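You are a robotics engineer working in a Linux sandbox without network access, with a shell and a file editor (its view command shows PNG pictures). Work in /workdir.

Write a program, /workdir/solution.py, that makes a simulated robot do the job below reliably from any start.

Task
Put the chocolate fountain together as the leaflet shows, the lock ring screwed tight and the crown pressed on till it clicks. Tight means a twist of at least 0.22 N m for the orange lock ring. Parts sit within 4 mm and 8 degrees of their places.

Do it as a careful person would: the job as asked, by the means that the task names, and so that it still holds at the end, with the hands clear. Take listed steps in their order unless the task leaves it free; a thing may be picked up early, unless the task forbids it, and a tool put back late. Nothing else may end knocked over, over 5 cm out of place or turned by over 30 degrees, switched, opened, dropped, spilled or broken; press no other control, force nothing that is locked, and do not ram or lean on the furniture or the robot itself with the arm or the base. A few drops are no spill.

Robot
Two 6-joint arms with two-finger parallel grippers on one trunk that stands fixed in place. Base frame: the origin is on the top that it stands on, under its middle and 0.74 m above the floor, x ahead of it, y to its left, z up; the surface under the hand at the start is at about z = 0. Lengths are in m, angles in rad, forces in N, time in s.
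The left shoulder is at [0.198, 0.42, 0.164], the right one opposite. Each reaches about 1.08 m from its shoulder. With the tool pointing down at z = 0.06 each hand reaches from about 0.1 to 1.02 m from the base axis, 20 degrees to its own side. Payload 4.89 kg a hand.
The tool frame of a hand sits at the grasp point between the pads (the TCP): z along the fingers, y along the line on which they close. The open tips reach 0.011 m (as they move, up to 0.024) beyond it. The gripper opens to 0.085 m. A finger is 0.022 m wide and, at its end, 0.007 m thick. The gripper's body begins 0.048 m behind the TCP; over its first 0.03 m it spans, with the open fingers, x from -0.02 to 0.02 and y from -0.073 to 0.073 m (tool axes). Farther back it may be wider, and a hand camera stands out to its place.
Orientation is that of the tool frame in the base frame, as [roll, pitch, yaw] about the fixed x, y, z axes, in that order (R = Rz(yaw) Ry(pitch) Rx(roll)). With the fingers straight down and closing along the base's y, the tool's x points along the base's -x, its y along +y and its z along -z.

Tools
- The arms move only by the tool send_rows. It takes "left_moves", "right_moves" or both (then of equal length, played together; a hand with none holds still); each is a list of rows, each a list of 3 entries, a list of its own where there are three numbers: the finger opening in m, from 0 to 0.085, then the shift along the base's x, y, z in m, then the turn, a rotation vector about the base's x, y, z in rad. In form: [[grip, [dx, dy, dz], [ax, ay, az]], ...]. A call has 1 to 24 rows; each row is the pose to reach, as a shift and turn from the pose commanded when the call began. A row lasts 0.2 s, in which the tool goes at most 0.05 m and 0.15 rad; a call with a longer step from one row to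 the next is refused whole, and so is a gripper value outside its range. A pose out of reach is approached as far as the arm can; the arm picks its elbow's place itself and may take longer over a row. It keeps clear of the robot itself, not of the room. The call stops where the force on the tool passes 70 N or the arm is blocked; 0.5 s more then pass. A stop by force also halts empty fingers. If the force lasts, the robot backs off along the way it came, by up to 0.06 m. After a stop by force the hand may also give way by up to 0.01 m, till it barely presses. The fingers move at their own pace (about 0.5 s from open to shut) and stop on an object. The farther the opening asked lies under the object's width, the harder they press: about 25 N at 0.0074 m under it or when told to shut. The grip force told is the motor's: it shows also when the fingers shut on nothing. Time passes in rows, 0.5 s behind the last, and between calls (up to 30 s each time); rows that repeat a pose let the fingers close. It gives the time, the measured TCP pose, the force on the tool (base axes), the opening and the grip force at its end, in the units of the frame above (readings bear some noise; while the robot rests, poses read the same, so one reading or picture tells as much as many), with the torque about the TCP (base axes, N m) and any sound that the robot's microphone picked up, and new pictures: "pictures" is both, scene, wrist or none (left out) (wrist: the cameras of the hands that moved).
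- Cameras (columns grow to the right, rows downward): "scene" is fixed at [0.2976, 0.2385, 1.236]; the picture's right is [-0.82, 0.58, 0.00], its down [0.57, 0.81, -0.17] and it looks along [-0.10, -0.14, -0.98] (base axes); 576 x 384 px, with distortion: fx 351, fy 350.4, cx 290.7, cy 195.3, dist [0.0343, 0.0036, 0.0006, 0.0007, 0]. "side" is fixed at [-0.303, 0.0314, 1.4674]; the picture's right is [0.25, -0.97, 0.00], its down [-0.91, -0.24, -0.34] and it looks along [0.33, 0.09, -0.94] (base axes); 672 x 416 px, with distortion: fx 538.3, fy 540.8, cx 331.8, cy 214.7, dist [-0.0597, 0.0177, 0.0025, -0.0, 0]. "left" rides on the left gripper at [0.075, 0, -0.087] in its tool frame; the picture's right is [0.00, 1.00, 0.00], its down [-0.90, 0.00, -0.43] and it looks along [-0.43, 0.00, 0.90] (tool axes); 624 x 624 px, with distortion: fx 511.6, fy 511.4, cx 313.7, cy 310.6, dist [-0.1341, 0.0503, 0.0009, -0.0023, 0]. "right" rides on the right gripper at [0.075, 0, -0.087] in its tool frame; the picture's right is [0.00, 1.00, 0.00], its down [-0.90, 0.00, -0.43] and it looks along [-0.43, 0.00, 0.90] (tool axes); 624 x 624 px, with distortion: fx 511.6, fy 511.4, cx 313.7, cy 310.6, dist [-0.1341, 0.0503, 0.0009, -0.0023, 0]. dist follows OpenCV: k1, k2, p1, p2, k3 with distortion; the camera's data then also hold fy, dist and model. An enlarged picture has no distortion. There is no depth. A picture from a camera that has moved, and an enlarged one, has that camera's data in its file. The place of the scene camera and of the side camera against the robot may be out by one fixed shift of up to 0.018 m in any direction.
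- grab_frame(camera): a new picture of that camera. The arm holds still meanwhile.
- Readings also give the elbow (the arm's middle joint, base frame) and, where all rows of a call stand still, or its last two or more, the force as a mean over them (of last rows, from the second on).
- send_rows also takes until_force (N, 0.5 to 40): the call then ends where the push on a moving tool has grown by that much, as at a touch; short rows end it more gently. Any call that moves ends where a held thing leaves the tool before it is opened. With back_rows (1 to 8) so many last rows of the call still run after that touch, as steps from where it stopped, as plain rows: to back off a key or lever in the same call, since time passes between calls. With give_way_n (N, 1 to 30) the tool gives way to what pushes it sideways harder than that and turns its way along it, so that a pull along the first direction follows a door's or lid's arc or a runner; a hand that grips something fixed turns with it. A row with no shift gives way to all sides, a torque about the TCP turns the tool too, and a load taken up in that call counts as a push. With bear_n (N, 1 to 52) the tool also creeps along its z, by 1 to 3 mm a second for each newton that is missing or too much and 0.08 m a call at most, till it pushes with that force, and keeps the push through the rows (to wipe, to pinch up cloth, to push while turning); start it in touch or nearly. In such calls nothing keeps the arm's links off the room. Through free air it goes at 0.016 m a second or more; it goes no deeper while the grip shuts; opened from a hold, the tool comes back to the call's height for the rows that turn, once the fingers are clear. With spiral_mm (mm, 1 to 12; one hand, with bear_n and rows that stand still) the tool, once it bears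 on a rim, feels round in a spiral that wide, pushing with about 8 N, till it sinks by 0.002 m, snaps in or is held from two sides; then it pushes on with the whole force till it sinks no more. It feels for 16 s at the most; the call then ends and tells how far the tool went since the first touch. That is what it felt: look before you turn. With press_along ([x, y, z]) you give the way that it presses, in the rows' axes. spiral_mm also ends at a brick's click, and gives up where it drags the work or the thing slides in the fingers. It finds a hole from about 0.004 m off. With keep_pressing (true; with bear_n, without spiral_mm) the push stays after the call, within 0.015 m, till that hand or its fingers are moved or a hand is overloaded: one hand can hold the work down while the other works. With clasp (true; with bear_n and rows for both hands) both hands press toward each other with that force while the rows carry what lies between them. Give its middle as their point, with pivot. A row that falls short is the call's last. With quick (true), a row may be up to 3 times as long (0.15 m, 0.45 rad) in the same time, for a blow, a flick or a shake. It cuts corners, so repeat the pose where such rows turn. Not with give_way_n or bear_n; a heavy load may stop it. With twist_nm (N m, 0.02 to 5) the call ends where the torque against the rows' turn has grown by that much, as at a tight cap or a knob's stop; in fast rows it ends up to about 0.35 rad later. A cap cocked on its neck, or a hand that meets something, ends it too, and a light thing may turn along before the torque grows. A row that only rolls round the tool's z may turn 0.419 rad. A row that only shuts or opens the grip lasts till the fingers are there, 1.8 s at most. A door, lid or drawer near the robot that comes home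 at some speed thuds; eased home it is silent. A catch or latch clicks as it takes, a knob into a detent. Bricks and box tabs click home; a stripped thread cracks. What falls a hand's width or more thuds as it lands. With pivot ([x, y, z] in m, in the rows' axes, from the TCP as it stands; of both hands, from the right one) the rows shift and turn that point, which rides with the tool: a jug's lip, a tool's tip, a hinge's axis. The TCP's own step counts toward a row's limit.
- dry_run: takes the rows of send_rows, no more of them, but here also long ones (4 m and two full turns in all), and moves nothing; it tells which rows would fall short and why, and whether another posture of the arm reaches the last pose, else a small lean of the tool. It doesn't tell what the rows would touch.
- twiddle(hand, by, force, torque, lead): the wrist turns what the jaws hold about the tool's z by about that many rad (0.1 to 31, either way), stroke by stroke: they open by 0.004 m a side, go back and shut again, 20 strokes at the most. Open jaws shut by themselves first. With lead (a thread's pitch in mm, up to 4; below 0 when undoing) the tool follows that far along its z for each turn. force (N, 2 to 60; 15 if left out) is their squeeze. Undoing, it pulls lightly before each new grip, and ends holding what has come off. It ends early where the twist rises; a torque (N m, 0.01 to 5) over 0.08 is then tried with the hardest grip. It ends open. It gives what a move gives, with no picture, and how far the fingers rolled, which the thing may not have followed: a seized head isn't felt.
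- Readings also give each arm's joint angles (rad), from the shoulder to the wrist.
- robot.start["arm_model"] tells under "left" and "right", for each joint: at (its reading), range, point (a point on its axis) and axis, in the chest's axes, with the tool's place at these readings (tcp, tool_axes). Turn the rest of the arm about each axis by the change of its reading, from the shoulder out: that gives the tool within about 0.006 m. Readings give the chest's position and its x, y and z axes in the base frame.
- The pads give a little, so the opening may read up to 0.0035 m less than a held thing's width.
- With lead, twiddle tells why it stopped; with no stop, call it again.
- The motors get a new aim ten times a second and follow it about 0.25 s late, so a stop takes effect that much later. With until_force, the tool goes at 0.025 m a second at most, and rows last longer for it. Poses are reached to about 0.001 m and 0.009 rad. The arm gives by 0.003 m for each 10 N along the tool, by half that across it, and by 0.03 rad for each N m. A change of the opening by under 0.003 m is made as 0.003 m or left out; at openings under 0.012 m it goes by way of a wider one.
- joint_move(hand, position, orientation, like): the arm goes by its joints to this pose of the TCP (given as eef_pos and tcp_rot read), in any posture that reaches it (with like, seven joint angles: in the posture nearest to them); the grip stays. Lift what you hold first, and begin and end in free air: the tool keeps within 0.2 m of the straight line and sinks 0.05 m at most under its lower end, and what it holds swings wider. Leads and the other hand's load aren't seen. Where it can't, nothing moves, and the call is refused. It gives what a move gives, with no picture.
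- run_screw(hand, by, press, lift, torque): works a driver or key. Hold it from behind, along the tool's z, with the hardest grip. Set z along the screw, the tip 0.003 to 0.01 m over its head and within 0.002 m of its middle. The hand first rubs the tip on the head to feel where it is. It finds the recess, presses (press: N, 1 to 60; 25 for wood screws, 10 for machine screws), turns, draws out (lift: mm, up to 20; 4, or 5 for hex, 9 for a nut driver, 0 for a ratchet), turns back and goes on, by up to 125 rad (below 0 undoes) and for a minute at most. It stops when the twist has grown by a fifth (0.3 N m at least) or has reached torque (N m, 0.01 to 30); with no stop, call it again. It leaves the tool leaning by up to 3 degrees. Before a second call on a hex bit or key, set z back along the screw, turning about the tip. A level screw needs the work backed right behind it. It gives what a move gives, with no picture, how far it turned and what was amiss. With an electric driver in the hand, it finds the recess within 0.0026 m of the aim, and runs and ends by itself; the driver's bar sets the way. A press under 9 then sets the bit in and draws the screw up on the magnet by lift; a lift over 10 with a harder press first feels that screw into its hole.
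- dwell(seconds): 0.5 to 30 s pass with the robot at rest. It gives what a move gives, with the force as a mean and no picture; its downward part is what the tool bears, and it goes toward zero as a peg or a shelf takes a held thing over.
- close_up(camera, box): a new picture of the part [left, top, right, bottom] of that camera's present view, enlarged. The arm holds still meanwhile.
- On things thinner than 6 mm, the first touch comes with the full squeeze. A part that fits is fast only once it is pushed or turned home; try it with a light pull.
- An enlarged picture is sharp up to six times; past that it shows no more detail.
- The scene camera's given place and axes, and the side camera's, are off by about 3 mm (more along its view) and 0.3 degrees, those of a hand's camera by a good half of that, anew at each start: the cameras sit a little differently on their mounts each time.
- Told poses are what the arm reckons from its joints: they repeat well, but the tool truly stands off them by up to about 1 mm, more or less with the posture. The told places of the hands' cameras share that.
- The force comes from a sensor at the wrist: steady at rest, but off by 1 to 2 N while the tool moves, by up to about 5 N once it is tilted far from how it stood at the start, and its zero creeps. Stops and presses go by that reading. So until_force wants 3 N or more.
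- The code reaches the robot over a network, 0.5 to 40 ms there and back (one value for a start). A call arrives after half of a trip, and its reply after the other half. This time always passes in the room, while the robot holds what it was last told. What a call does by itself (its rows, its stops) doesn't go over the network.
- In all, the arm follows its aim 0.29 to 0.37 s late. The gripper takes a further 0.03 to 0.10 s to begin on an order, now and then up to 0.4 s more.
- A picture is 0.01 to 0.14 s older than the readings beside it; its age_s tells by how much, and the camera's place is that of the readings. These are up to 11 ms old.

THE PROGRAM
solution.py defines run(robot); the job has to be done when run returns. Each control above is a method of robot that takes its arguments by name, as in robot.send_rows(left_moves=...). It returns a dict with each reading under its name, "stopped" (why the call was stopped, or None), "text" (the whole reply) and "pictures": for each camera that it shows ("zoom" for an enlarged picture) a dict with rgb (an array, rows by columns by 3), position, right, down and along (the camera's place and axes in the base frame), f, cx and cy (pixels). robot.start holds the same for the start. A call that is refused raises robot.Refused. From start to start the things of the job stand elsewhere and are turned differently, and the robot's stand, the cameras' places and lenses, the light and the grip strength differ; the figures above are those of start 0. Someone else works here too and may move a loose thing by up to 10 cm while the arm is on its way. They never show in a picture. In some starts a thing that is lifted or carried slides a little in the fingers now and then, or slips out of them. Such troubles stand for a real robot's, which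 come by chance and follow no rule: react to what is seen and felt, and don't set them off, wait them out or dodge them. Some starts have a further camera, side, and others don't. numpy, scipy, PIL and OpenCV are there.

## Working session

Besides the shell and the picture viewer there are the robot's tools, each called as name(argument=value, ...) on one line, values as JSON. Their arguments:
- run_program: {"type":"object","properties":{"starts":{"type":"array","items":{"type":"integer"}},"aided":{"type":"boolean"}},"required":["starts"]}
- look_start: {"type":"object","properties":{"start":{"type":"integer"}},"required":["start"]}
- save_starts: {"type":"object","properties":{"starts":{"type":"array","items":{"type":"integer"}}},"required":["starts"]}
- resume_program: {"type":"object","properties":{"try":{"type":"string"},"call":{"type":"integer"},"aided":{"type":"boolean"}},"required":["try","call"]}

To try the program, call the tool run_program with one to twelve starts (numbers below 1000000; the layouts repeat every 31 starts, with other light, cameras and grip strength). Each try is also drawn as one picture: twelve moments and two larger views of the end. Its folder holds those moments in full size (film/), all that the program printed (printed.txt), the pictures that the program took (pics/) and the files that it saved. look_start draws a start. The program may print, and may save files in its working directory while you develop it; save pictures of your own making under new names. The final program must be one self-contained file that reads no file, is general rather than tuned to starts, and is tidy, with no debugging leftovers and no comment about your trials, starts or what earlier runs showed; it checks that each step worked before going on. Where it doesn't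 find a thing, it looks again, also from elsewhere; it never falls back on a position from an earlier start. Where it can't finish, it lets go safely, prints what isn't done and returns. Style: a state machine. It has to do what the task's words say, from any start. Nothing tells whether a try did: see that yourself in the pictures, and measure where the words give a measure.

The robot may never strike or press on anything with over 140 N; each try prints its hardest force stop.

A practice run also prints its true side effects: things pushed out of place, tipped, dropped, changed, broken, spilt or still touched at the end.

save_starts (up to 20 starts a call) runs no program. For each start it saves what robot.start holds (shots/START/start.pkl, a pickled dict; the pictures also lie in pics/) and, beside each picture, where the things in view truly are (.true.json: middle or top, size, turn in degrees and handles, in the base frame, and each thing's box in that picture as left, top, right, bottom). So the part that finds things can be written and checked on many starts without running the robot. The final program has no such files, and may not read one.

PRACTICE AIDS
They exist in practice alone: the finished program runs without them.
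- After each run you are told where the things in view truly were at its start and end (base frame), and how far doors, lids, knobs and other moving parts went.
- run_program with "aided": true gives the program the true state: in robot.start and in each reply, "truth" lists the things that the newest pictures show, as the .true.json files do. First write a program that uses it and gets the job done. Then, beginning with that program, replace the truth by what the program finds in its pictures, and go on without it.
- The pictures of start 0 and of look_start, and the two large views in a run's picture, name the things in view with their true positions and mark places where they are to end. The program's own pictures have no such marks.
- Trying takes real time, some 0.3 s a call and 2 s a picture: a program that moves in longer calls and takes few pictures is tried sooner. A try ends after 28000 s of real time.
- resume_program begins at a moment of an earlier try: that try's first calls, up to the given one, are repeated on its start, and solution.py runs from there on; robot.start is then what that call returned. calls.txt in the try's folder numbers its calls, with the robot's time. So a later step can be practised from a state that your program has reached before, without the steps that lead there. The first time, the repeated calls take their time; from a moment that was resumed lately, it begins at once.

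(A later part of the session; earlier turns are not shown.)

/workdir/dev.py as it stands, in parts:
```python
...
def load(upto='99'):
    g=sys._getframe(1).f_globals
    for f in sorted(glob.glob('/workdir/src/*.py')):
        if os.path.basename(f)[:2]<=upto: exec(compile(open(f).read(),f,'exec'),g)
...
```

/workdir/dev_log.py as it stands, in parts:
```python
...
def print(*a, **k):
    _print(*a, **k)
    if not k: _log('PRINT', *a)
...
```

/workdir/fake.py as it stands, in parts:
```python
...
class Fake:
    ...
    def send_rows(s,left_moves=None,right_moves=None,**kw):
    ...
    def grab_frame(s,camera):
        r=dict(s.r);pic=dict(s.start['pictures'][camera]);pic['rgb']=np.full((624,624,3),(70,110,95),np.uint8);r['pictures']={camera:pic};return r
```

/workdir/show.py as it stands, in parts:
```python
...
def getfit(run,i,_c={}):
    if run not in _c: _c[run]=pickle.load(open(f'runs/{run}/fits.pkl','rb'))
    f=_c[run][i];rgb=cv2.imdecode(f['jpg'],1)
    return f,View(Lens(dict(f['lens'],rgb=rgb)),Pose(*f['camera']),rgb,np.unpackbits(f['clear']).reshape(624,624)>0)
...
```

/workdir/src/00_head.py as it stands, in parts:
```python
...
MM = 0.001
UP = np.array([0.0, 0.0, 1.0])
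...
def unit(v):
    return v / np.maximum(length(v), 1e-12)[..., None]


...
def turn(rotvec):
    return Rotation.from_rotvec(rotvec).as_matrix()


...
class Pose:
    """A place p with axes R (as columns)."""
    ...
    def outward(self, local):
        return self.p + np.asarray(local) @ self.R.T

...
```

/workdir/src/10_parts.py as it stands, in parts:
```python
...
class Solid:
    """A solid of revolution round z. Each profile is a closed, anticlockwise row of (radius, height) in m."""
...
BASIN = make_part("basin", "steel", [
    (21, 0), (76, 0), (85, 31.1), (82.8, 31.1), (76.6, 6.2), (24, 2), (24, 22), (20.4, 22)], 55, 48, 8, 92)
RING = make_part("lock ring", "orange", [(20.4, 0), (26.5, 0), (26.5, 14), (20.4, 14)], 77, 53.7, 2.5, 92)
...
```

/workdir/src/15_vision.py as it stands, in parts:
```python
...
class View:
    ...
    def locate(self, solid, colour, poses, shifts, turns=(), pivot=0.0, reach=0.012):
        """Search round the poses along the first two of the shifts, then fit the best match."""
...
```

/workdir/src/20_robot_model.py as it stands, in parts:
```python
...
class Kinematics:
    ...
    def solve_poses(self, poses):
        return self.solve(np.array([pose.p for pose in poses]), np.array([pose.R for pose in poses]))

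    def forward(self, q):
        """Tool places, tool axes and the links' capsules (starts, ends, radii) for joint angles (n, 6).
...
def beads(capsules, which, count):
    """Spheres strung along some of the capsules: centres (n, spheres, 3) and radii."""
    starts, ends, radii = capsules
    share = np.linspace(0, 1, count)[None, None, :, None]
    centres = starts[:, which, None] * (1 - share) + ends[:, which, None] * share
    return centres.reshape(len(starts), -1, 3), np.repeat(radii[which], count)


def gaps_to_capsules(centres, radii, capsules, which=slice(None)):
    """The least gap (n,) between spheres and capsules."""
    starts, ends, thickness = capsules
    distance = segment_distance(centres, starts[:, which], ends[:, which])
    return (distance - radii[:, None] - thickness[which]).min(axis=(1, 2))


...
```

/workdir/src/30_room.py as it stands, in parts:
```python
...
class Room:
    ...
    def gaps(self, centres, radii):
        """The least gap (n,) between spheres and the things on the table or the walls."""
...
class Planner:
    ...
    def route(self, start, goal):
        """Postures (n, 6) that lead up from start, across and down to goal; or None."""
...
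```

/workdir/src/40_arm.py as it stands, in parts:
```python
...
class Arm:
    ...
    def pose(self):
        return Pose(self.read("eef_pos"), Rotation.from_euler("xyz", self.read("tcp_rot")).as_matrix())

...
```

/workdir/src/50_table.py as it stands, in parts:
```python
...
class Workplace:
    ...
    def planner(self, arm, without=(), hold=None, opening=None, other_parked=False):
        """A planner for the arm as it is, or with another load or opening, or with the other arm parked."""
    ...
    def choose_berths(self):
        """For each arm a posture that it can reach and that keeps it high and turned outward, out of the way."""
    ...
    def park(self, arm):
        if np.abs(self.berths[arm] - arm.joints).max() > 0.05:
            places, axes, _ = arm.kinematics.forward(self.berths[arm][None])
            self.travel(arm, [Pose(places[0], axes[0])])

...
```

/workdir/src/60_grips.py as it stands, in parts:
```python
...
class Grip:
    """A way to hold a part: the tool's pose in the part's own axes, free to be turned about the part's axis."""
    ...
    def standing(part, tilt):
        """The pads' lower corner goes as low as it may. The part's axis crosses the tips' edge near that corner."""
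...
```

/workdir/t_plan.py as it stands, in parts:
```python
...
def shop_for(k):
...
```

```bash
cd /workdir && grep -c leant runs/018*/log.txt runs/017*/log.txt; grep leant runs/018_start29/log.txt | cut -c1-300; cat dev.py; cat > t_lean.py <<'E'
from t_plan import *
w=shop_for(29); a=w.arms[0]; K=a.kinematics
del w.places[BASIN]; w.fitted.append(BASIN); del w.places[RING]
for b in w.arms+w.arms[:1]: w.choose_berths(); w.park(b)
P=lambda p,r: Pose(np.array(p)/1000,Rotation.from_euler('xyz',r).as_matrix())
s=P([155.5,517.9,110.0],[-3.136,-0.736,-2.36]); g=P([159.6,149.1,136.5],[-3.138,-0.731,2.879])
q=K.solve_poses([s,g]); print(q.round(2))
pl=w.planner(a,hold=Grip.standing(RING,np.radians(-42)).hold,opening=.053)
r=pl.route(*q); print(len(r))
pp,ax,caps=K.forward(r)
for i in range(0,len(r),3):
    out=[]
    for k in (2,3,4,5):
        c,rad=beads(tuple(x[i:i+1] if x.ndim>1 else x for x in caps),[k],15)
        out.append((round(pl.room.gaps(c,rad)[0]*1000),round(gaps_to_capsules(c,rad,pl.room.capsules)[0]*1000),round((c[0,:,2]-rad).min()*1000)))
    print(i,r[i].round(2),(pp[i]*1000).round(),out,(caps[1][i,2]*1000).round())
E
OMP_NUM_THREADS=1 python3 t_lean.py
```

```text
runs/018_start1/log.txt:0
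runs/018_start10/log.txt:0
runs/018_start18/log.txt:0
runs/018_start21/log.txt:0
runs/018_start26/log.txt:0
runs/018_start29/log.txt:2
runs/017_start15/log.txt:0
  51 t=137.1  l19 [78,[121.3,319.2,-146.3]]  -> [153.2,516.7,109.7] [-3.135,-0.735,-2.362] F[-2.1,-1.4,-0.5] M[0.07,-0.16,0.12] w0.0777 g0.0  {'the left upper arm leant on something, up to 7 N': ''}
  59 t=152.9  l17 [0,[4.4,-368.8,26.8]]  -> [159.6,149.1,136.5] [-3.138,-0.731,2.879] F[-1.7,-2.1,-3.3] M[0.26,0.23,-0.12] w0.0531 g40.4  {'the left upper arm leant on something, up to 37 N': '', 'hardest press of base, trunk or arm so far': '36 N'}
"""dev helpers: load the sources"""
import glob,pickle,sys,time,os
def load(upto='99'):
    g=sys._getframe(1).f_globals
    for f in sorted(glob.glob('/workdir/src/*.py')):
        if os.path.basename(f)[:2]<=upto: exec(compile(open(f).read(),f,'exec'),g)
NAMES={'fountain base':'base','fountain basin':'basin','orange lock ring':'lock ring','white auger':'auger','fountain column':'column','large tier':'large tier','medium tier':'medium tier','small tier':'small tier','purple crown':'crown'}
[[-1.26 -0.33  2.48  1.47  1.88 -0.36]
 [ 0.55 -0.07  2.19  1.41  1.38  0.21]]
93
0 [-1.26 -0.33  2.48  1.47  1.88 -0.36] [156. 518. 110.] [(106, 314, 104), (120, 280, 114), (163, 253, 314), (419, 233, 506)] [210. 371. 164.]
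3 [-1.26 -0.39  2.42  1.34  1.88 -0.36] [156. 518. 143.] [(106, 314, 104), (120, 257, 114), (163, 229, 347), (407, 208, 497)] [210. 371. 164.]
6 [-1.26 -0.44  2.35  1.23  1.88 -0.36] [156. 518. 176.] [(106, 314, 104), (120, 242, 114), (163, 211, 380), (398, 191, 489)] [210. 371. 164.]
9 [-1.26 -0.47  2.27  1.13  1.88 -0.36] [156. 518. 209.] [(106, 314, 104), (120, 231, 114), (163, 199, 413), (392, 179, 484)] [210. 371. 164.]
12 [-1.23 -0.47  2.25  1.1   1.87 -0.36] [160. 516. 220.] [(104, 311, 104), (117, 225, 114), (164, 197, 425), (391, 177, 483)] [209. 368. 164.]
15 [-1.16 -0.46  2.24  1.1   1.85 -0.33] [172. 510. 220.] [(97, 301, 104), (109, 214, 114), (165, 202, 426), (394, 179, 485)] [205. 357. 164.]
18 [-1.08 -0.44  2.23  1.1   1.83 -0.31] [184. 502. 220.] [(90, 289, 104), (100, 205, 114), (168, 207, 426), (396, 182, 488)] [200. 346. 164.]
21 [-1.01 -0.43  2.22  1.11  1.81 -0.29] [196. 493. 219.] [(81, 278, 104), (91, 197, 114), (172, 215, 427), (398, 182, 490)] [194. 336. 164.]
24 [-0.94 -0.42  2.21  1.11  1.79 -0.26] [207. 482. 219.] [(72, 267, 104), (83, 191, 114), (177, 223, 428), (400, 180, 492)] [187. 326. 164.]
27 [-0.86 -0.41  2.2   1.11  1.77 -0.24] [217. 471. 219.] [(63, 256, 104), (75, 185, 114), (184, 233, 428), (403, 175, 495)] [180. 317. 164.]
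30 [-0.79 -0.39  2.19  1.11  1.75 -0.21] [227. 458. 219.] [(54, 245, 104), (67, 182, 114), (192, 243, 429), (405, 170, 497)] [172. 309. 164.]
33 [-0.71 -0.38  2.19  1.12  1.73 -0.19] [235. 445. 219.] [(46, 235, 104), (60, 180, 114), (201, 254, 429), (407, 166, 499)] [164. 301. 164.]
36 [-0.64 -0.37  2.18  1.12  1.71 -0.17] [243. 430. 219.] [(39, 225, 104), (54, 179, 114), (211, 265, 430), (410, 163, 501)] [154. 293. 164.]
39 [-0.57 -0.35  2.17  1.12  1.69 -0.14] [249. 415. 219.] [(32, 216, 104), (48, 180, 114), (223, 276, 430), (413, 162, 503)] [145. 287. 164.]
42 [-0.49 -0.34  2.16  1.13  1.67 -0.12] [254. 398. 219.] [(27, 207, 104), (43, 181, 114), (236, 287, 430), (405, 162, 504)] [135. 281. 164.]
45 [-0.42 -0.33  2.15  1.13  1.65 -0.1 ] [258. 381. 219.] [(24, 200, 104), (39, 184, 114), (250, 298, 431), (394, 163, 506)] [124. 276. 164.]
48 [-0.34 -0.32  2.14  1.13  1.63 -0.07] [260. 363. 219.] [(21, 193, 104), (36, 188, 114), (265, 310, 431), (383, 166, 508)] [113. 271. 164.]
51 [-0.27 -0.3   2.13  1.13  1.61 -0.05] [260. 345. 219.] [(19, 188, 104), (34, 193, 114), (282, 320, 431), (373, 169, 510)] [102. 268. 164.]
54 [-0.2  -0.29  2.13  1.14  1.58 -0.02] [260. 326. 219.] [(18, 183, 104), (33, 198, 114), (299, 331, 431), (363, 173, 511)] [ 91. 265. 164.]
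57 [-0.12 -0.28  2.12  1.14  1.56 -0.  ] [257. 307. 219.] [(18, 180, 104), (32, 204, 114), (317, 340, 431), (354, 179, 513)] [ 79. 263. 164.]
60 [-0.05 -0.27  2.11  1.14  1.54  0.02] [253. 288. 219.] [(18, 178, 104), (32, 207, 114), (336, 350, 431), (345, 184, 514)] [ 67. 262. 164.]
63 [ 0.03 -0.25  2.1   1.15  1.52  0.05] [247. 269. 219.] [(18, 177, 104), (32, 207, 114), (346, 359, 431), (337, 191, 516)] [ 56. 262. 164.]
66 [ 0.1  -0.24  2.09  1.15  1.5   0.07] [240. 251. 219.] [(19, 178, 104), (33, 207, 114), (339, 367, 430), (330, 197, 517)] [ 44. 263. 164.]
69 [ 0.17 -0.23  2.08  1.15  1.48  0.09] [231. 232. 219.] [(20, 180, 104), (35, 209, 114), (332, 374, 430), (323, 204, 518)] [ 33. 264. 164.]
72 [ 0.25 -0.21  2.07  1.15  1.46  0.12] [220. 214. 219.] [(21, 182, 104), (37, 211, 114), (327, 380, 430), (317, 211, 519)] [ 21. 267. 164.]
75 [ 0.32 -0.2   2.07  1.16  1.44  0.14] [207. 196. 220.] [(24, 186, 104), (40, 214, 114), (322, 382, 429), (312, 219, 520)] [ 10. 270. 164.]
78 [ 0.4  -0.19  2.06  1.16  1.42  0.17] [193. 180. 220.] [(28, 190, 104), (44, 218, 114), (318, 382, 429), (308, 226, 521)] [ -1. 274. 164.]
81 [ 0.47 -0.18  2.05  1.16  1.4   0.19] [177. 164. 220.] [(34, 194, 104), (49, 222, 114), (314, 378, 428), (304, 233, 522)] [-12. 279. 164.]
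84 [ 0.55 -0.16  2.04  1.17  1.38  0.21] [160. 149. 220.] [(40, 200, 104), (55, 227, 114), (312, 372, 428), (301, 241, 523)] [-22. 285. 164.]
87 [ 0.55 -0.14  2.09  1.23  1.38  0.21] [160. 149. 196.] [(40, 200, 104), (55, 227, 114), (312, 371, 404), (306, 237, 525)] [-22. 285. 164.]
90 [ 0.55 -0.1   2.15  1.34  1.38  0.21] [160. 149. 160.] [(40, 200, 104), (55, 227, 114), (282, 369, 368), (315, 231, 527)] [-22. 285. 164.]
```

View /workdir/runs/018_start29/film.png

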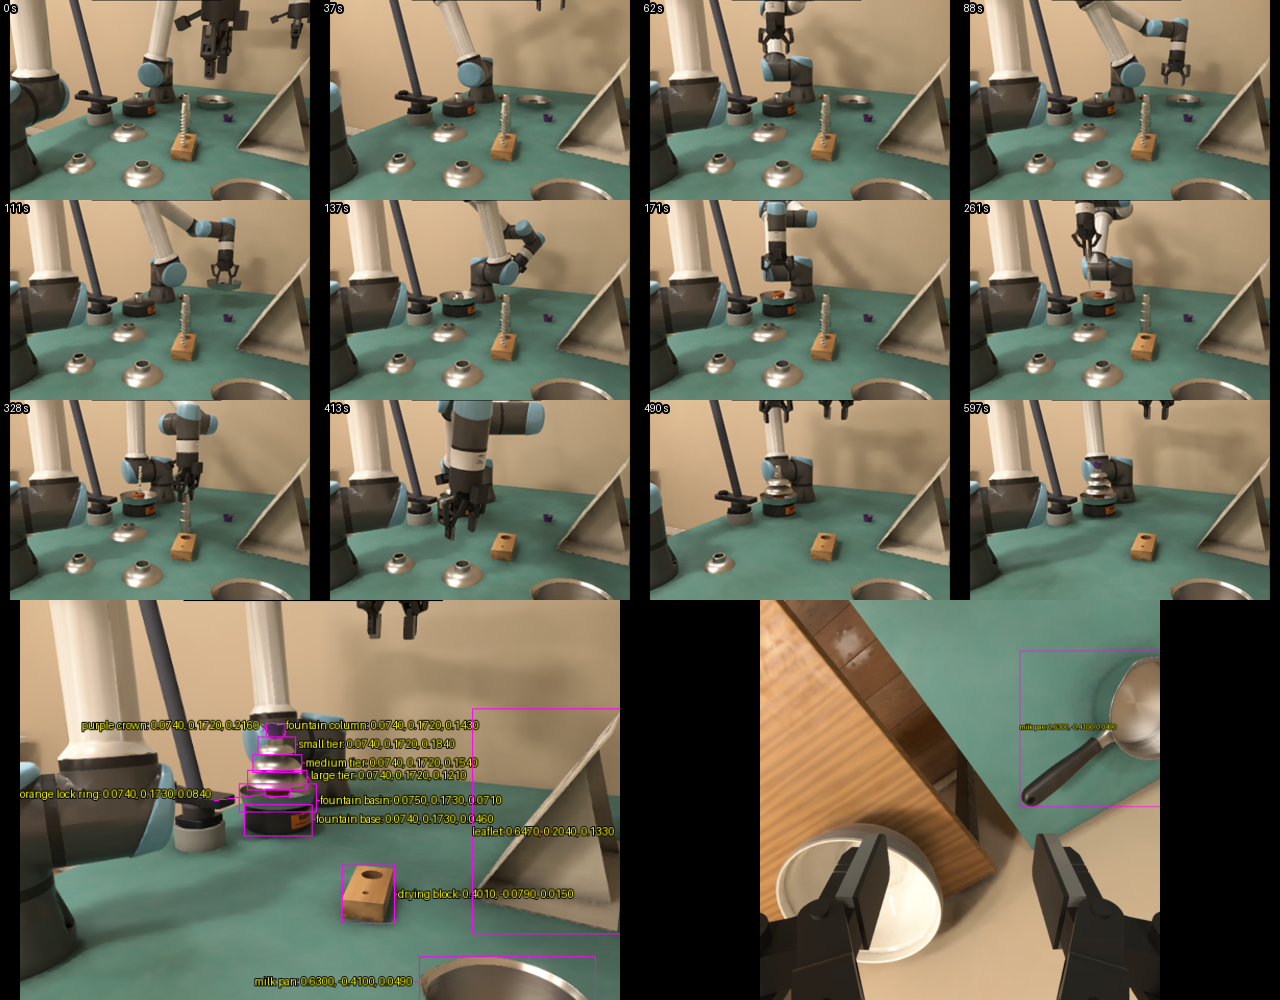

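```bash
cd /workdir && cat > t_house.py <<'E'
from dev import *; load('60')
for k in (29,15,0):
    s=pickle.load(open(f'shots/{k}/start.pkl','rb'))
    print(k,s['arm_model']['left']['point'][:3],s['chest position'],s['pictures'].keys())
E
python3 t_house.py; ls runs/018_start29/pics | head -30; cat show.py
```

```text
29 [[0.06, 0.42, 0.0], [0.0861, 0.2845, 0.0], [0.0861, 0.2845, 0.0]] [0.0, 0.0001, 0.1642] dict_keys(['scene', 'right', 'left', 'side'])
15 [[0.06, 0.42, 0.0], [0.0312, 0.285, 0.0], [0.0312, 0.285, 0.0]] [0.0001, -0.0002, 0.164] dict_keys(['scene', 'right', 'left', 'side'])
0 [[0.06, 0.42, 0.0], [0.198, 0.4199, 0.0], [0.198, 0.4199, 0.0]] [0.0, 0.0001, 0.1641] dict_keys(['scene', 'right', 'left', 'side'])
000_left.json
000_left.png
000_right.json
000_right.png
000_scene.json
000_scene.png
000_side.json
000_side.png
005_left.json
005_left.png
008_right.json
008_right.png
011_left.json
011_left.png
014_right.json
014_right.png
021_left.json
021_left.png
024_left.json
024_left.png
026_left.json
026_left.png
029_left.json
029_left.png
032_left.json
032_left.png
039_left.json
039_left.png
045_left.json
045_left.png
"""show.py run:idx ... -> m.png overlays of logged fits"""
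from dev import *;load('60')
def getfit(run,i,_c={}):
    if run not in _c: _c[run]=pickle.load(open(f'runs/{run}/fits.pkl','rb'))
    f=_c[run][i];rgb=cv2.imdecode(f['jpg'],1)
    return f,View(Lens(dict(f['lens'],rgb=rgb)),Pose(*f['camera']),rgb,np.unpackbits(f['clear']).reshape(624,624)>0)
def draw(v,solid,pose,size=420,crop=True,label=''):
    im=v.rgb.copy();im[~v.clear]=im[~v.clear]*[.7,.7,1.]
    px=v.project(v._outline(solid,pose,4)[0]);ok=px[(px>0).all(1)&(px<624).all(1)]
    if crop and len(ok):
        c=(ok.max(0)+ok.min(0))/2;r=int(min(312,np.ptp(ok,axis=0).max()/2+25));x0,y0=np.clip(c-r,0,624-2*r).astype(int)
    else: r=312;x0=y0=0
    k=size/(2*r);im=cv2.resize(im[y0:y0+2*r,x0:x0+2*r],(size,size),interpolation=cv2.INTER_CUBIC)
    for p in (px-[x0,y0]+.5)*k-.5:
        if 0<=p[0]<size-1 and 0<=p[1]<size-1: im[int(p[1]+.5),int(p[0]+.5):int(p[0]+2.5)]=(255,0,0)
    cv2.putText(im,label,(3,14),0,.45,(255,255,0));return im
def sheet(ims,n=3):
    while len(ims)%n and len(ims)>n: ims.append(0*ims[0])
    cv2.imwrite('m.png',np.vstack([np.hstack(ims[i:i+n]) for i in range(0,len(ims),n)])[...,::-1])
if __name__=='__main__':
    ims=[]
    for a in sys.argv[1:]:
        run,i=a.split(':');f,v=getfit(run,int(i.rstrip('f')));ims.append(draw(v,Solid(f['profiles']),Pose(*f['pose']),crop=i[-1]!='f',label=a))
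    sheet(ims)
```

View /workdir/runs/018_start29/film/06_171s.png

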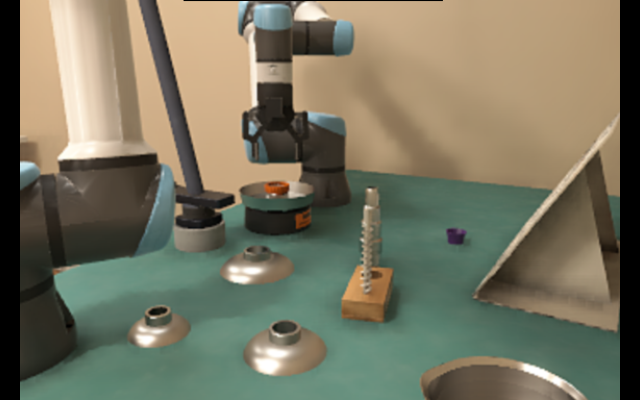

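```bash
cd /workdir && cat >> t_lean.py <<'E'
rows=[(pp[i].round(5).tolist(),Rotation.from_matrix(ax[i]).as_quat().round(6).tolist()) for i in range(0,86,2)]
open('solution.py','w').write(f'''
import numpy as np
from scipy.spatial.transform import Rotation as R
P={rows}
def run(robot):
    r=robot.start
    for i,(p,q) in enumerate(P):
        d=np.array(p)-r['left_eef_pos']; w=(R.from_quat(q)*R.from_euler('xyz',r['left_tcp_rot']).inv()).as_rotvec()
        r=robot.send_rows(left_moves=[[0,(d*s).tolist(),(w*s).tolist()] for s in (.5,1)])
        print(i,r['left_joint angles'][:2],[k for k in r if 'lean' in k],r['stopped'] or '')
        if any('lean' in k for k in r) and i%2==0: robot.grab_frame(camera='scene')
''')
E
OMP_NUM_THREADS=1 python3 t_lean.py >/dev/null; wc solution.py
```

```text
  11  348 3697 solution.py
```

resume_program(try="018_start29", call=58)

```text
start 29: the program ran to its end; ended at 193 s after 47 calls; force stops 0; side effects: cf ring is still touched; picture: runs/019_start29/film.png
truly, at the start (base frame, m): fountain base middle [0.074, 0.172, 0.046], turned 99.0 degrees; fountain basin middle [0.33, 0.457, 0.016], turned 70.0 degrees; white auger middle [0.41, -0.114, 0.082], turned -76.0 degrees; fountain column middle [0.344, 0.062, 0.071], turned 128.0 degrees; large tier middle [0.176, -0.054, 0.018], turned 50.0 degrees; medium tier middle [0.362, -0.259, 0.017], turned 176.0 degrees; small tier middle [0.185, -0.296, 0.015], turned -132.0 degrees; orange lock ring middle [0.149, 0.511, 0.007], turned -171.0 degrees; purple crown middle [0.453, 0.25, 0.012], turned 168.0 degrees; leaflet middle [0.647, 0.204, 0.133], turned -94.0 degrees; milk pan middle [0.63, -0.41, 0.049], turned -90.0 degrees; drying block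 middle [0.401, -0.079, 0.015], turned -76.0 degrees
truly, at the end (base frame, m): fountain base middle [0.074, 0.172, 0.046], turned 99.0 degrees; fountain basin middle [0.075, 0.172, 0.071], turned 7.0 degrees; white auger middle [0.41, -0.114, 0.082], turned -76.0 degrees; fountain column middle [0.344, 0.062, 0.071], turned 128.0 degrees; large tier middle [0.176, -0.054, 0.018], turned 50.0 degrees; medium tier middle [0.362, -0.259, 0.017], turned 176.0 degrees; small tier middle [0.185, -0.296, 0.015], turned -132.0 degrees; orange lock ring middle [0.151, 0.151, 0.202], turned 129.0 degrees; purple crown middle [0.453, 0.25, 0.012], turned 168.0 degrees; drying block middle [0.401, -0.079, 0.015], turned -76.0 degrees; milk pan middle [0.63, -0.41, 0.049], turned -90.0 degrees
0 [-1.258, -0.333] [] 
1 [-1.258, -0.374] [] 
2 [-1.264, -0.412] [] 
3 [-1.257, -0.44] [] 
4 [-1.258, -0.454] [] 
5 [-1.258, -0.471] [] 
6 [-1.232, -0.476] [] 
7 [-1.185, -0.457] [] 
8 [-1.134, -0.452] [] 
9 [-1.086, -0.442] [] 
10 [-1.038, -0.436] [] 
11 [-0.988, -0.431] [] 
12 [-0.935, -0.419] [] 
13 [-0.885, -0.407] [] 
14 [-0.838, -0.4] [] 
15 [-0.785, -0.396] [] 
16 [-0.744, -0.38] [] 
17 [-0.691, -0.379] [] 
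18 [-0.639, -0.367] [] 
19 [-0.59, -0.358] [] 
20 [-0.548, -0.358] [] 
21 [-0.485, -0.337] [] 
22 [-0.447, -0.332] [] 
23 [-0.391, -0.328] [] 
24 [-0.347, -0.314] [] 
25 [-0.293, -0.309] [] 
26 [-0.244, -0.297] [] 
27 [-0.194, -0.293] ['the left upper arm leant on something, up to 6 N'] 
28 [-0.147, -0.279] ['the left upper arm leant on something, up to 19 N'] 
29 [-0.091, -0.276] ['the left upper arm leant on something, up to 25 N'] 
30 [-0.056, -0.269] ['the left upper arm leant on something, up to 26 N'] 
31 [0.005, -0.255] ['the left upper arm leant on something, up to 27 N'] 
32 [0.052, -0.248] ['the left upper arm leant on something, up to 23 N'] 
33 [0.103, -0.234] ['the left upper arm leant on something, up to 17 N'] 
34 [0.145, -0.237] ['the left upper arm leant on something, up to 12 N'] 
35 [0.201, -0.216] ['the left upper arm leant on something, up to 8 N'] 
36 [0.251, -0.22] [] 
37 [0.298, -0.202] [] 
38 [0.346, -0.199] [] 
39 [0.396, -0.192] [] 
40 [0.447, -0.175] [] 
41 [0.494, -0.171] [] 
42 [0.548, -0.162] []
```

```bash
cd /workdir && python3 -c "
import pickle,numpy as np
A=pickle.load(open('allT.pkl','rb'))
for k in range(31):
    T=A[k];c=np.array(T['fountain base']['centre'][:2]); d=[np.hypot(*(c-[.06,s*.42])) for s in (1,-1)]
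    near=[(n.split()[-1] if 'tier' not in n else n[:3],t['centre'][:2],round(min(np.hypot(*(np.array(t['centre'][:2])-[.06,s*.42])) for s in (1,-1)),2)) for n,t in T.items() if min(np.hypot(*(np.array(t['centre'][:2])-[.06,s*.42])) for s in (1,-1))<.2 or (min(np.hypot(*(np.array(t['centre'][:2])-[.06,s*.42])) for s in (1,-1))<.33 and ('auger' in n or 'column' in n))]
    print(k,c,np.round(d,2),near)
"
```

```text
0 [0.235 0.164] [0.31 0.61] [('column', [0.028, -0.128], np.float64(0.29)), ('sma', [0.137, -0.248], np.float64(0.19)), ('ring', [0.087, 0.572], np.float64(0.15))]
1 [0.238 0.095] [0.37 0.54] [('column', [0.259, -0.238], np.float64(0.27)), ('sma', [0.062, -0.275], np.float64(0.15)), ('ring', [0.198, 0.55], np.float64(0.19)), ('crown', [0.078, 0.235], np.float64(0.19))]
2 [0.283 0.055] [0.43 0.52] []
3 [ 0.314 -0.042] [0.53 0.46] [('column', [0.11, -0.187], np.float64(0.24)), ('sma', [0.224, -0.477], np.float64(0.17))]
4 [0.284 0.05 ] [0.43 0.52] []
5 [ 0.203 -0.004] [0.45 0.44] [('sma', [0.228, -0.404], np.float64(0.17))]
6 [0.355 0.194] [0.37 0.68] [('ring', [0.129, 0.248], np.float64(0.19))]
7 [ 0.282 -0.031] [0.5  0.45] [('sma', [0.188, -0.358], np.float64(0.14)), ('ring', [0.243, 0.428], np.float64(0.18))]
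8 [0.407 0.215] [0.4  0.72] [('ring', [0.179, 0.486], np.float64(0.14))]
9 [0.326 0.129] [0.39 0.61] []
10 [0.234 0.23 ] [0.26 0.67] [('column', [0.307, 0.387], np.float64(0.25))]
11 [ 0.351 -0.013] [0.52 0.5 ] [('sma', [0.236, -0.352], np.float64(0.19)), ('ring', [0.006, 0.283], np.float64(0.15))]
12 [0.301 0.043] [0.45 0.52] [('ring', [0.202, 0.504], np.float64(0.16)), ('crown', [0.23, 0.327], np.float64(0.19))]
13 [0.3   0.128] [0.38 0.6 ] [('column', [0.279, 0.306], np.float64(0.25)), ('sma', [0.144, -0.264], np.float64(0.18)), ('ring', [0.122, 0.259], np.float64(0.17))]
14 [0.435 0.201] [0.43 0.73] []
15 [0.258 0.04 ] [0.43 0.5 ] []
16 [0.438 0.066] [0.52 0.62] [('med', [0.229, -0.501], np.float64(0.19))]
17 [0.378 0.142] [0.42 0.65] []
18 [0.332 0.053] [0.46 0.55] [('sma', [0.118, -0.236], np.float64(0.19)), ('crown', [0.148, 0.263], np.float64(0.18))]
19 [0.448 0.026] [0.55 0.59] [('sma', [0.117, -0.259], np.float64(0.17)), ('crown', [0.145, 0.294], np.float64(0.15))]
20 [0.298 0.054] [0.44 0.53] [('sma', [0.197, -0.291], np.float64(0.19))]
21 [0.452 0.116] [0.5  0.66] []
22 [0.281 0.1  ] [0.39 0.57] []
23 [0.285 0.125] [0.37 0.59] [('ring', [0.15, 0.55], np.float64(0.16))]
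24 [0.343 0.022] [0.49 0.52] [('sma', [0.047, -0.253], np.float64(0.17)), ('crown', [0.245, 0.405], np.float64(0.19))]
25 [0.31  0.128] [0.38 0.6 ] [('sma', [0.105, -0.256], np.float64(0.17))]
26 [0.232 0.149] [0.32 0.59] [('ring', [0.11, 0.294], np.float64(0.14))]
27 [0.26  0.131] [0.35 0.59] [('basin', [0.226, 0.336], np.float64(0.19)), ('column', [0.361, 0.324], np.float64(0.32)), ('sma', [0.125, -0.245], np.float64(0.19)), ('ring', [0.13, 0.537], np.float64(0.14))]
28 [0.372 0.188] [0.39 0.68] []
29 [0.074 0.172] [0.25 0.59] [('sma', [0.185, -0.296], np.float64(0.18)), ('ring', [0.149, 0.511], np.float64(0.13))]
30 [0.343 0.207] [0.35 0.69] []
```

```bash
cd /workdir && for r in 017_start15 018_start1 018_start10 018_start18 018_start21 018_start29; do echo $r; awk '/^==/{st=$2" "$3} /sight_fountain/{printf "  %s %s %s %s|", st,$4,$5,$6}' runs/$r/log.txt; echo; done; for r in 017_start15 018_start1 018_start10 018_start18 018_start21 018_start29; do grep -h 'measure_hold auger' runs/$r/log.txt | cut -c1-200; done
```

```text
017_start15
  align basin e=0.74 c=0.55 d=0.32|  inspect basin e=0.74 c=0.72 d=0.11|  align lock e=0.67 c=0.81 d=0.13|  tighten lock e=0.71 c=0.75 d=0.12|  inspect lock e=0.88 c=0.67 d=0.11|  align auger e=0.87 c=0.82 d=0.23|  inspect auger e=0.77 c=0.88 d=0.22|  align column e=0.78 c=0.89 d=0.31|  inspect column e=0.89 c=0.80 d=0.19|  align large e=0.69 c=0.31 d=0.31|  inspect large e=0.65 c=0.67 d=0.24|  align medium e=0.73 c=0.68 d=0.25|  inspect medium e=0.72 c=0.73 d=0.21|  align small e=0.67 c=0.64 d=0.23|  inspect small e=0.67 c=0.74 d=0.21|  align crown e=0.62 c=0.65 d=0.20|  inspect crown e=0.65 c=0.63 d=0.23|
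018_start1
  align basin e=0.75 c=0.48 d=0.31|  align lock e=0.77 c=0.94 d=0.13|  tighten lock e=0.72 c=0.80 d=0.11|  align auger e=0.84 c=0.87 d=0.22|  align column e=0.73 c=0.92 d=0.32|  align column e=0.85 c=0.91 d=0.31|  align large e=0.69 c=0.35 d=0.31|  align medium e=0.66 c=0.69 d=0.24|  align small e=0.81 c=0.71 d=0.27|  align crown e=0.81 c=0.68 d=0.20|
018_start10
  align basin e=0.75 c=0.58 d=0.31|  align lock e=0.84 c=0.88 d=0.13|  tighten lock e=0.82 c=0.79 d=0.11|  align auger e=0.87 c=0.89 d=0.21|  align column e=0.72 c=0.81 d=0.30|  align large e=0.78 c=0.38 d=0.31|  align medium e=0.78 c=0.62 d=0.23|  align small e=0.79 c=0.63 d=0.21|  align crown e=0.80 c=0.49 d=0.18|
018_start18
  align basin e=0.77 c=0.47 d=0.32|  align lock e=0.81 c=0.93 d=0.12|  tighten lock e=0.78 c=0.73 d=0.11|  align auger e=0.86 c=0.83 d=0.22|  align column e=0.74 c=0.86 d=0.31|  align large e=0.69 c=0.32 d=0.31|  align medium e=0.74 c=0.69 d=0.24|  align small e=0.77 c=0.66 d=0.24|  align crown e=0.66 c=0.61 d=0.23|
018_start21
  align basin e=0.77 c=0.49 d=0.31|  align lock e=0.83 c=0.88 d=0.12|  tighten lock e=0.83 c=0.87 d=0.11|  align auger e=0.90 c=0.87 d=0.21|  align column e=0.68 c=0.91 d=0.31|  align large e=0.41 c=0.36 d=0.33|  align medium e=0.83 c=0.71 d=0.24|  align small e=0.76 c=0.68 d=0.21|  align crown e=0.74 c=0.67 d=0.18|
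018_start29
  align basin e=0.74 c=0.56 d=0.31|  align lock e=0.71 c=0.99 d=0.12|  tighten lock e=0.69 c=0.84 d=0.12|  align auger e=0.86 c=0.89 d=0.23|  align auger e=0.87 c=0.90 d=0.23|  align auger e=0.88 c=0.90 d=0.22|  align column e=0.74 c=0.92 d=0.30|  align large e=0.44 c=0.45 d=0.32|  align medium e=0.76 c=0.74 d=0.25|  align small e=0.83 c=0.69 d=0.25|  align crown e=0.72 c=0.68 d=0.26|
   fit#21 measure_hold auger e=0.66 c=-0.08 d=1.91 p=[217.7  28.3 110.7] moved=[ 0.5 -1.2 -2.4] lean=1.4 true_err [ 1.9 -2.1 -1.8] tilt 0
   fit#21 measure_hold auger e=0.75 c=0.53 d=0.40 p=[219.   60.2 111.5] moved=[ 0.9 -0.1 -0.4] lean=0.4 true_err [-0.5  0.2 -1. ] tilt 0
   fit#22 measure_hold auger e=0.75 c=0.54 d=1.70 p=[216.   61.1 122.1] moved=[-2.1  0.8 10.1] lean=2.0 true_err [-0.5  0.2  9.5] tilt 0
   fit#21 measure_hold auger e=0.82 c=0.49 d=0.40 p=[225.1 188.9 111.8] moved=[ 0.8  0.  -0.1] lean=0.7 true_err [-0.5 -0.5  0.3] tilt 0
   fit#22 measure_hold auger e=0.78 c=0.54 d=1.50 p=[222.8 189.1 118.5] moved=[-1.5  0.1  6.6] lean=1.1 true_err [-0.9 -0.5  7. ] tilt 0
   fit#22 measure_hold auger e=0.80 c=0.06 d=0.41 p=[305.8  23.6 112.3] moved=[ 0.5 -0.4  0. ] lean=0.5 true_err [ 0.2  0.8 -0.2] tilt 0
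   fit#23 measure_hold auger e=0.65 c=0.12 d=1.37 p=[310.6  20.8 121.6] moved=[ 5.2 -3.3  9.3] lean=4.9 true_err [-0.1  0.9  8.8] tilt 0
   fit#27 measure_hold auger e=0.77 c=0.11 d=0.42 p=[451.1 117.6 111.9] moved=[-0.9  0.8 -0.3] lean=0.5 true_err [ 0.5 -0.9 -0.6] tilt 0
   fit#28 measure_hold auger e=0.76 c=0.15 d=1.55 p=[452.  116.7 117.2] moved=[ 0.1 -0.1  5. ] lean=2.0 true_err [-0.8  0.5  4.6] tilt 0
   fit#23 measure_hold auger e=0.61 c=0.14 d=0.40 p=[ 41.  150.1 112.1] moved=[ 0.8 -0.3 -0.2] lean=0.4 true_err [ 0.5  0.3 -0.4] tilt 0
   fit#24 measure_hold auger e=0.80 c=0.19 d=1.18 p=[ 43.3 148.  116. ] moved=[ 3.1 -2.5  3.7] lean=3.2 true_err [0.2 0.9 3.4] tilt 0
   fit#26 measure_hold auger e=0.72 c=0.14 d=0.40 p=[ 38.8 151.4 112.3] moved=[-0.5  0.2 -0.2] lean=0.2 true_err [-1.   1.6  3.8] tilt 2
   fit#27 measure_hold auger e=0.61 c=0.27 d=1.34 p=[ 44.1 145.2 111.4] moved=[ 4.7 -6.  -1.1] lean=6.0 true_err [-0.8  1.4  2.4] tilt 2
   fit#29 measure_hold auger e=0.74 c=0.11 d=0.40 p=[ 39.9 150.8 111.6] moved=[-0.5  0.4 -0. ] lean=0.3 true_err [-1.9  2.1  3.1] tilt 2
   fit#30 measure_hold auger e=0.81 c=0.20 d=1.23 p=[ 40.  150.6 109.1] moved=[-0.3  0.1 -2.6] lean=1.0 true_err [-0.7  0.9  0.6] tilt 2
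```

```bash
cd /workdir && python3 show.py 018_start29:23 018_start29:24 018_start29:29 018_start1:21 018_start18:22 018_start21:27
```

```text
(no output)
```

View /workdir/m.png

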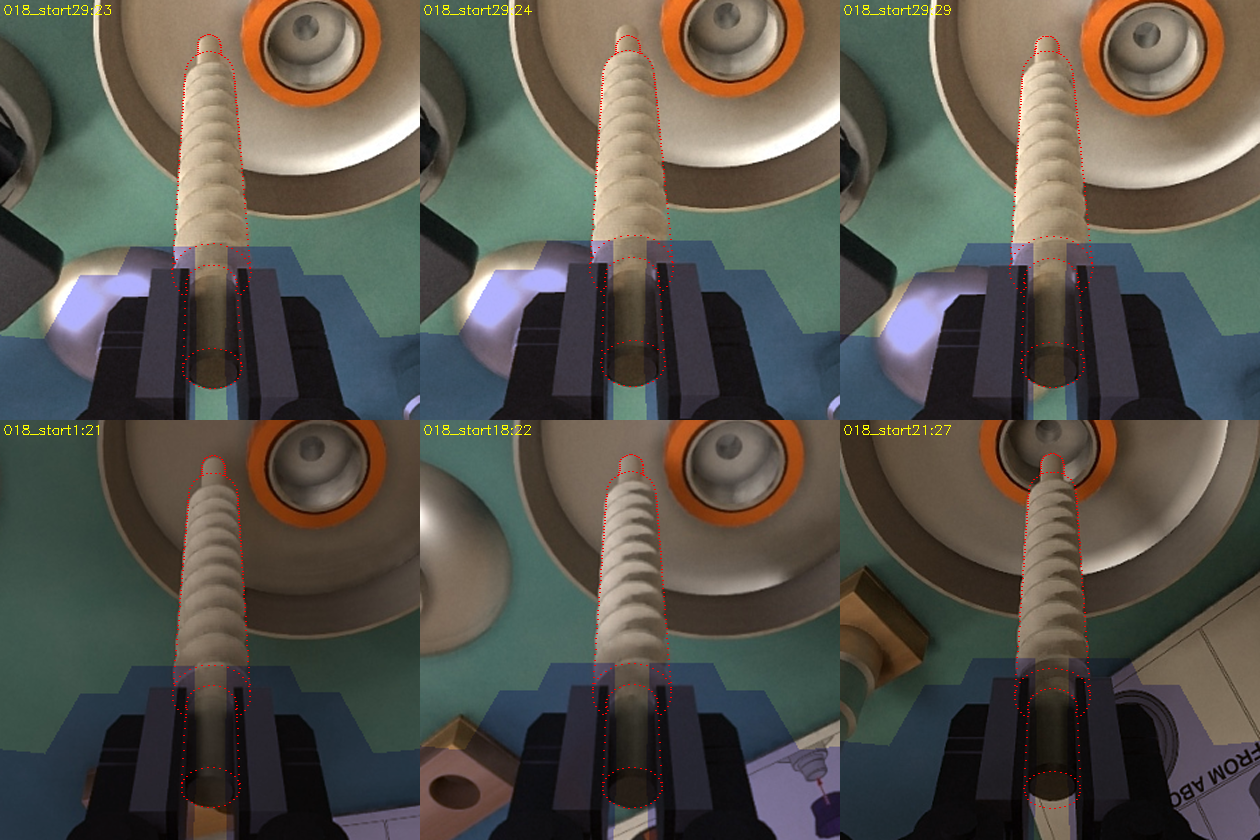

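```bash
cd /workdir && cat > t_aug.py <<'E'
from show import *
runs=['018_start1','018_start10','018_start18','018_start21','018_start29']
V={'old':[(0, 0), (4, 0), (4, 24), (7.8, 26), (7.8, 126), (5, 129), (5, 151), (0, 151)],
'cone':[(0, 0), (4, 0), (4, 25), (7.8, 35), (7.8, 121), (5, 129), (5, 151), (0, 151)],
'cone75':[(0, 0), (4, 0), (4, 25), (7.5, 35), (7.5, 121), (5, 129), (5, 151), (0, 151)],
'step30':[(0, 0), (4, 0), (4, 29), (7.6, 31), (7.6, 121), (5, 129), (5, 151), (0, 151)]}
for nm,pr in V.items():
  S=Solid([np.array(pr,float)*MM]);print(nm)
  for r in runs:
    F=pickle.load(open(f'runs/{r}/fits.pkl','rb'))
    I=[i for i,f in enumerate(F) if f['who']=='measure_hold' and f['name']=='auger'][::2]
    for i in I:
        f,v=getfit(r,i);pose=Pose(*f['first']);cam=v.camera
        y=cam.R[:,0]; z=cam.R@[0,-.43,.9]; z=unit(z-y*(z@y)); x=np.cross(y,z)
        pads=pose.outward(.14*UP)
        shifts,turns=np.array([x,z,.15*y])*MM,np.array([.015*y,.003*np.cross(y,pose.axis)])
        u=v.locate(S,'white',[pose],.4*shifts,.4*turns,.14,reach=.7*MM)
        angles=np.arange(0,.3,1.2*MM/.151);poses=[Pose(pads+s@(pose.p-pads),s@pose.R) for s in [turn(a*y) for a in np.r_[angles,-angles[1:]]]]
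        m=v.locate(S,'white',poses,3*shifts,3*turns,.14,reach=.01)
        print(' ',r,i,f['truth']['tilt'],*[f"| e={k.edges:.2f} d={k.doubt*1000:.1f} {((k.pose.outward(.0755*UP)-f['truth']['centre'])*1000).round(1)} {np.degrees(k.pose.lean):.1f}" for k in (u,m)])
E
OMP_NUM_THREADS=1 python3 t_aug.py
```

```text
old
  018_start1 21 0 | e=0.76 d=0.4 [-0.5  0.2 -1. ] 0.5 | e=0.76 d=1.7 [-0.5  0.2  9.5] 2.0
  018_start10 21 0 | e=0.82 d=0.4 [-0.6 -0.5  0.3] 0.6 | e=0.75 d=1.6 [ 0.4 -0.5  7.3] 2.1
  018_start18 22 0 | e=0.79 d=0.4 [ 0.1  0.8 -0.2] 0.5 | e=0.60 d=1.4 [ 1.7 -0.3  5.2] 4.0
  018_start21 27 0 | e=0.75 d=0.4 [ 0.6 -1.  -0.6] 0.5 | e=0.77 d=1.6 [ 0.  -0.4  2.8] 1.4
  018_start29 23 0 | e=0.59 d=0.4 [ 0.5  0.3 -0.3] 0.4 | e=0.80 d=1.1 [0.3 0.7 3. ] 3.1
  018_start29 26 2 | e=0.70 d=0.4 [-0.9  1.6  3.8] 0.3 | e=0.60 d=1.6 [-0.5  1.  -2.5] 4.4
  018_start29 29 2 | e=0.73 d=0.4 [-1.9  2.1  3.1] 0.3 | e=0.54 d=1.5 [ 3.4 -3.9 -5.2] 14.9
cone
  018_start1 21 0 | e=0.90 d=0.4 [-0.4  0.2 -1. ] 0.6 | e=0.69 d=1.6 [-2.2  0.7  6.9] 1.3
  018_start10 21 0 | e=0.84 d=0.4 [-0.8 -0.5  0.3] 0.6 | e=0.75 d=1.7 [-1.1 -0.5  5.9] 2.2
  018_start18 22 0 | e=0.89 d=0.4 [ 0.   0.9 -0.2] 0.4 | e=0.84 d=1.5 [-0.3  1.   1.9] 0.1
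  018_start21 27 0 | e=0.75 d=0.4 [ 0.5 -0.9 -0.6] 0.6 | e=0.71 d=1.6 [-1.1  0.7  7.1] 1.0
  018_start29 23 0 | e=0.71 d=0.4 [ 0.4  0.4 -0.3] 0.3 | e=0.80 d=1.5 [-1.6  2.6  4.2] 2.0
  018_start29 26 2 | e=0.85 d=0.4 [-1.2  1.9  3.8] 0.3 | e=0.64 d=1.5 [0.3 0.2 6.6] 3.8
  018_start29 29 2 | e=0.86 d=0.4 [-2.   2.2  3.1] 0.3 | e=0.63 d=1.6 [ 0.1 -0.2 -5.8] 5.8
cone75
  018_start1 21 0 | e=0.60 d=0.4 [-0.8  0.2 -0.9] 0.3 | e=0.74 d=1.6 [-4.   1.2  9.1] 0.6
  018_start10 21 0 | e=0.55 d=0.4 [-0.9 -0.5  0.3] 0.5 | e=0.78 d=1.7 [-3.7 -0.5  9.2] 1.3
  018_start18 22 0 | e=0.59 d=0.4 [-0.3  1.1 -0.1] 0.2 | e=0.86 d=1.5 [-2.6  2.3  5.7] 1.0
  018_start21 27 0 | e=0.46 d=0.4 [ 0.5 -0.9 -0.6] 0.5 | e=0.71 d=1.6 [-3.2  2.9  3.6] 1.1
  018_start29 23 0 | e=0.65 d=0.4 [ 0.2  0.4 -0.3] 0.1 | e=0.87 d=1.4 [-2.8  3.8  6.3] 2.6
  018_start29 26 2 | e=0.84 d=0.4 [-1.4  2.1  3.8] 0.3 | e=0.67 d=1.5 [-2.   2.5  3.3] 6.5
  018_start29 29 2 | e=0.87 d=0.4 [-2.2  2.4  3.1] 0.3 | e=0.61 d=1.6 [-1.3  0.9 -5.2] 5.0
step30
  018_start1 21 0 | e=0.67 d=0.4 [-0.8  0.2 -0.9] 0.4 | e=0.85 d=1.5 [-2.8  0.9  9. ] 0.2
  018_start10 21 0 | e=0.67 d=0.4 [-0.6 -0.5  0.3] 0.7 | e=0.89 d=1.6 [-2.8 -0.5  9.6] 0.4
  018_start18 22 0 | e=0.71 d=0.4 [ 0.2  0.8 -0.1] 0.5 | e=0.64 d=1.8 [0.8 0.3 0.5] 0.2
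  018_start21 27 0 | e=0.65 d=0.4 [ 0.5 -0.9 -0.6] 0.5 | e=0.88 d=1.6 [-1.8  1.4  4.1] 0.6
  018_start29 23 0 | e=0.59 d=0.4 [ 0.4  0.2 -0.3] 0.3 | e=0.66 d=1.7 [ 1.1 -0.3 -1. ] 0.4
  018_start29 26 2 | e=0.81 d=0.4 [-1.1  1.9  3.8] 0.3 | e=0.63 d=1.5 [-0.8  1.3  7.4] 3.2
  018_start29 29 2 | e=0.85 d=0.4 [-2.   2.3  3.2] 0.3 | e=0.63 d=1.5 [-1.6  1.7  6.8] 3.5
```

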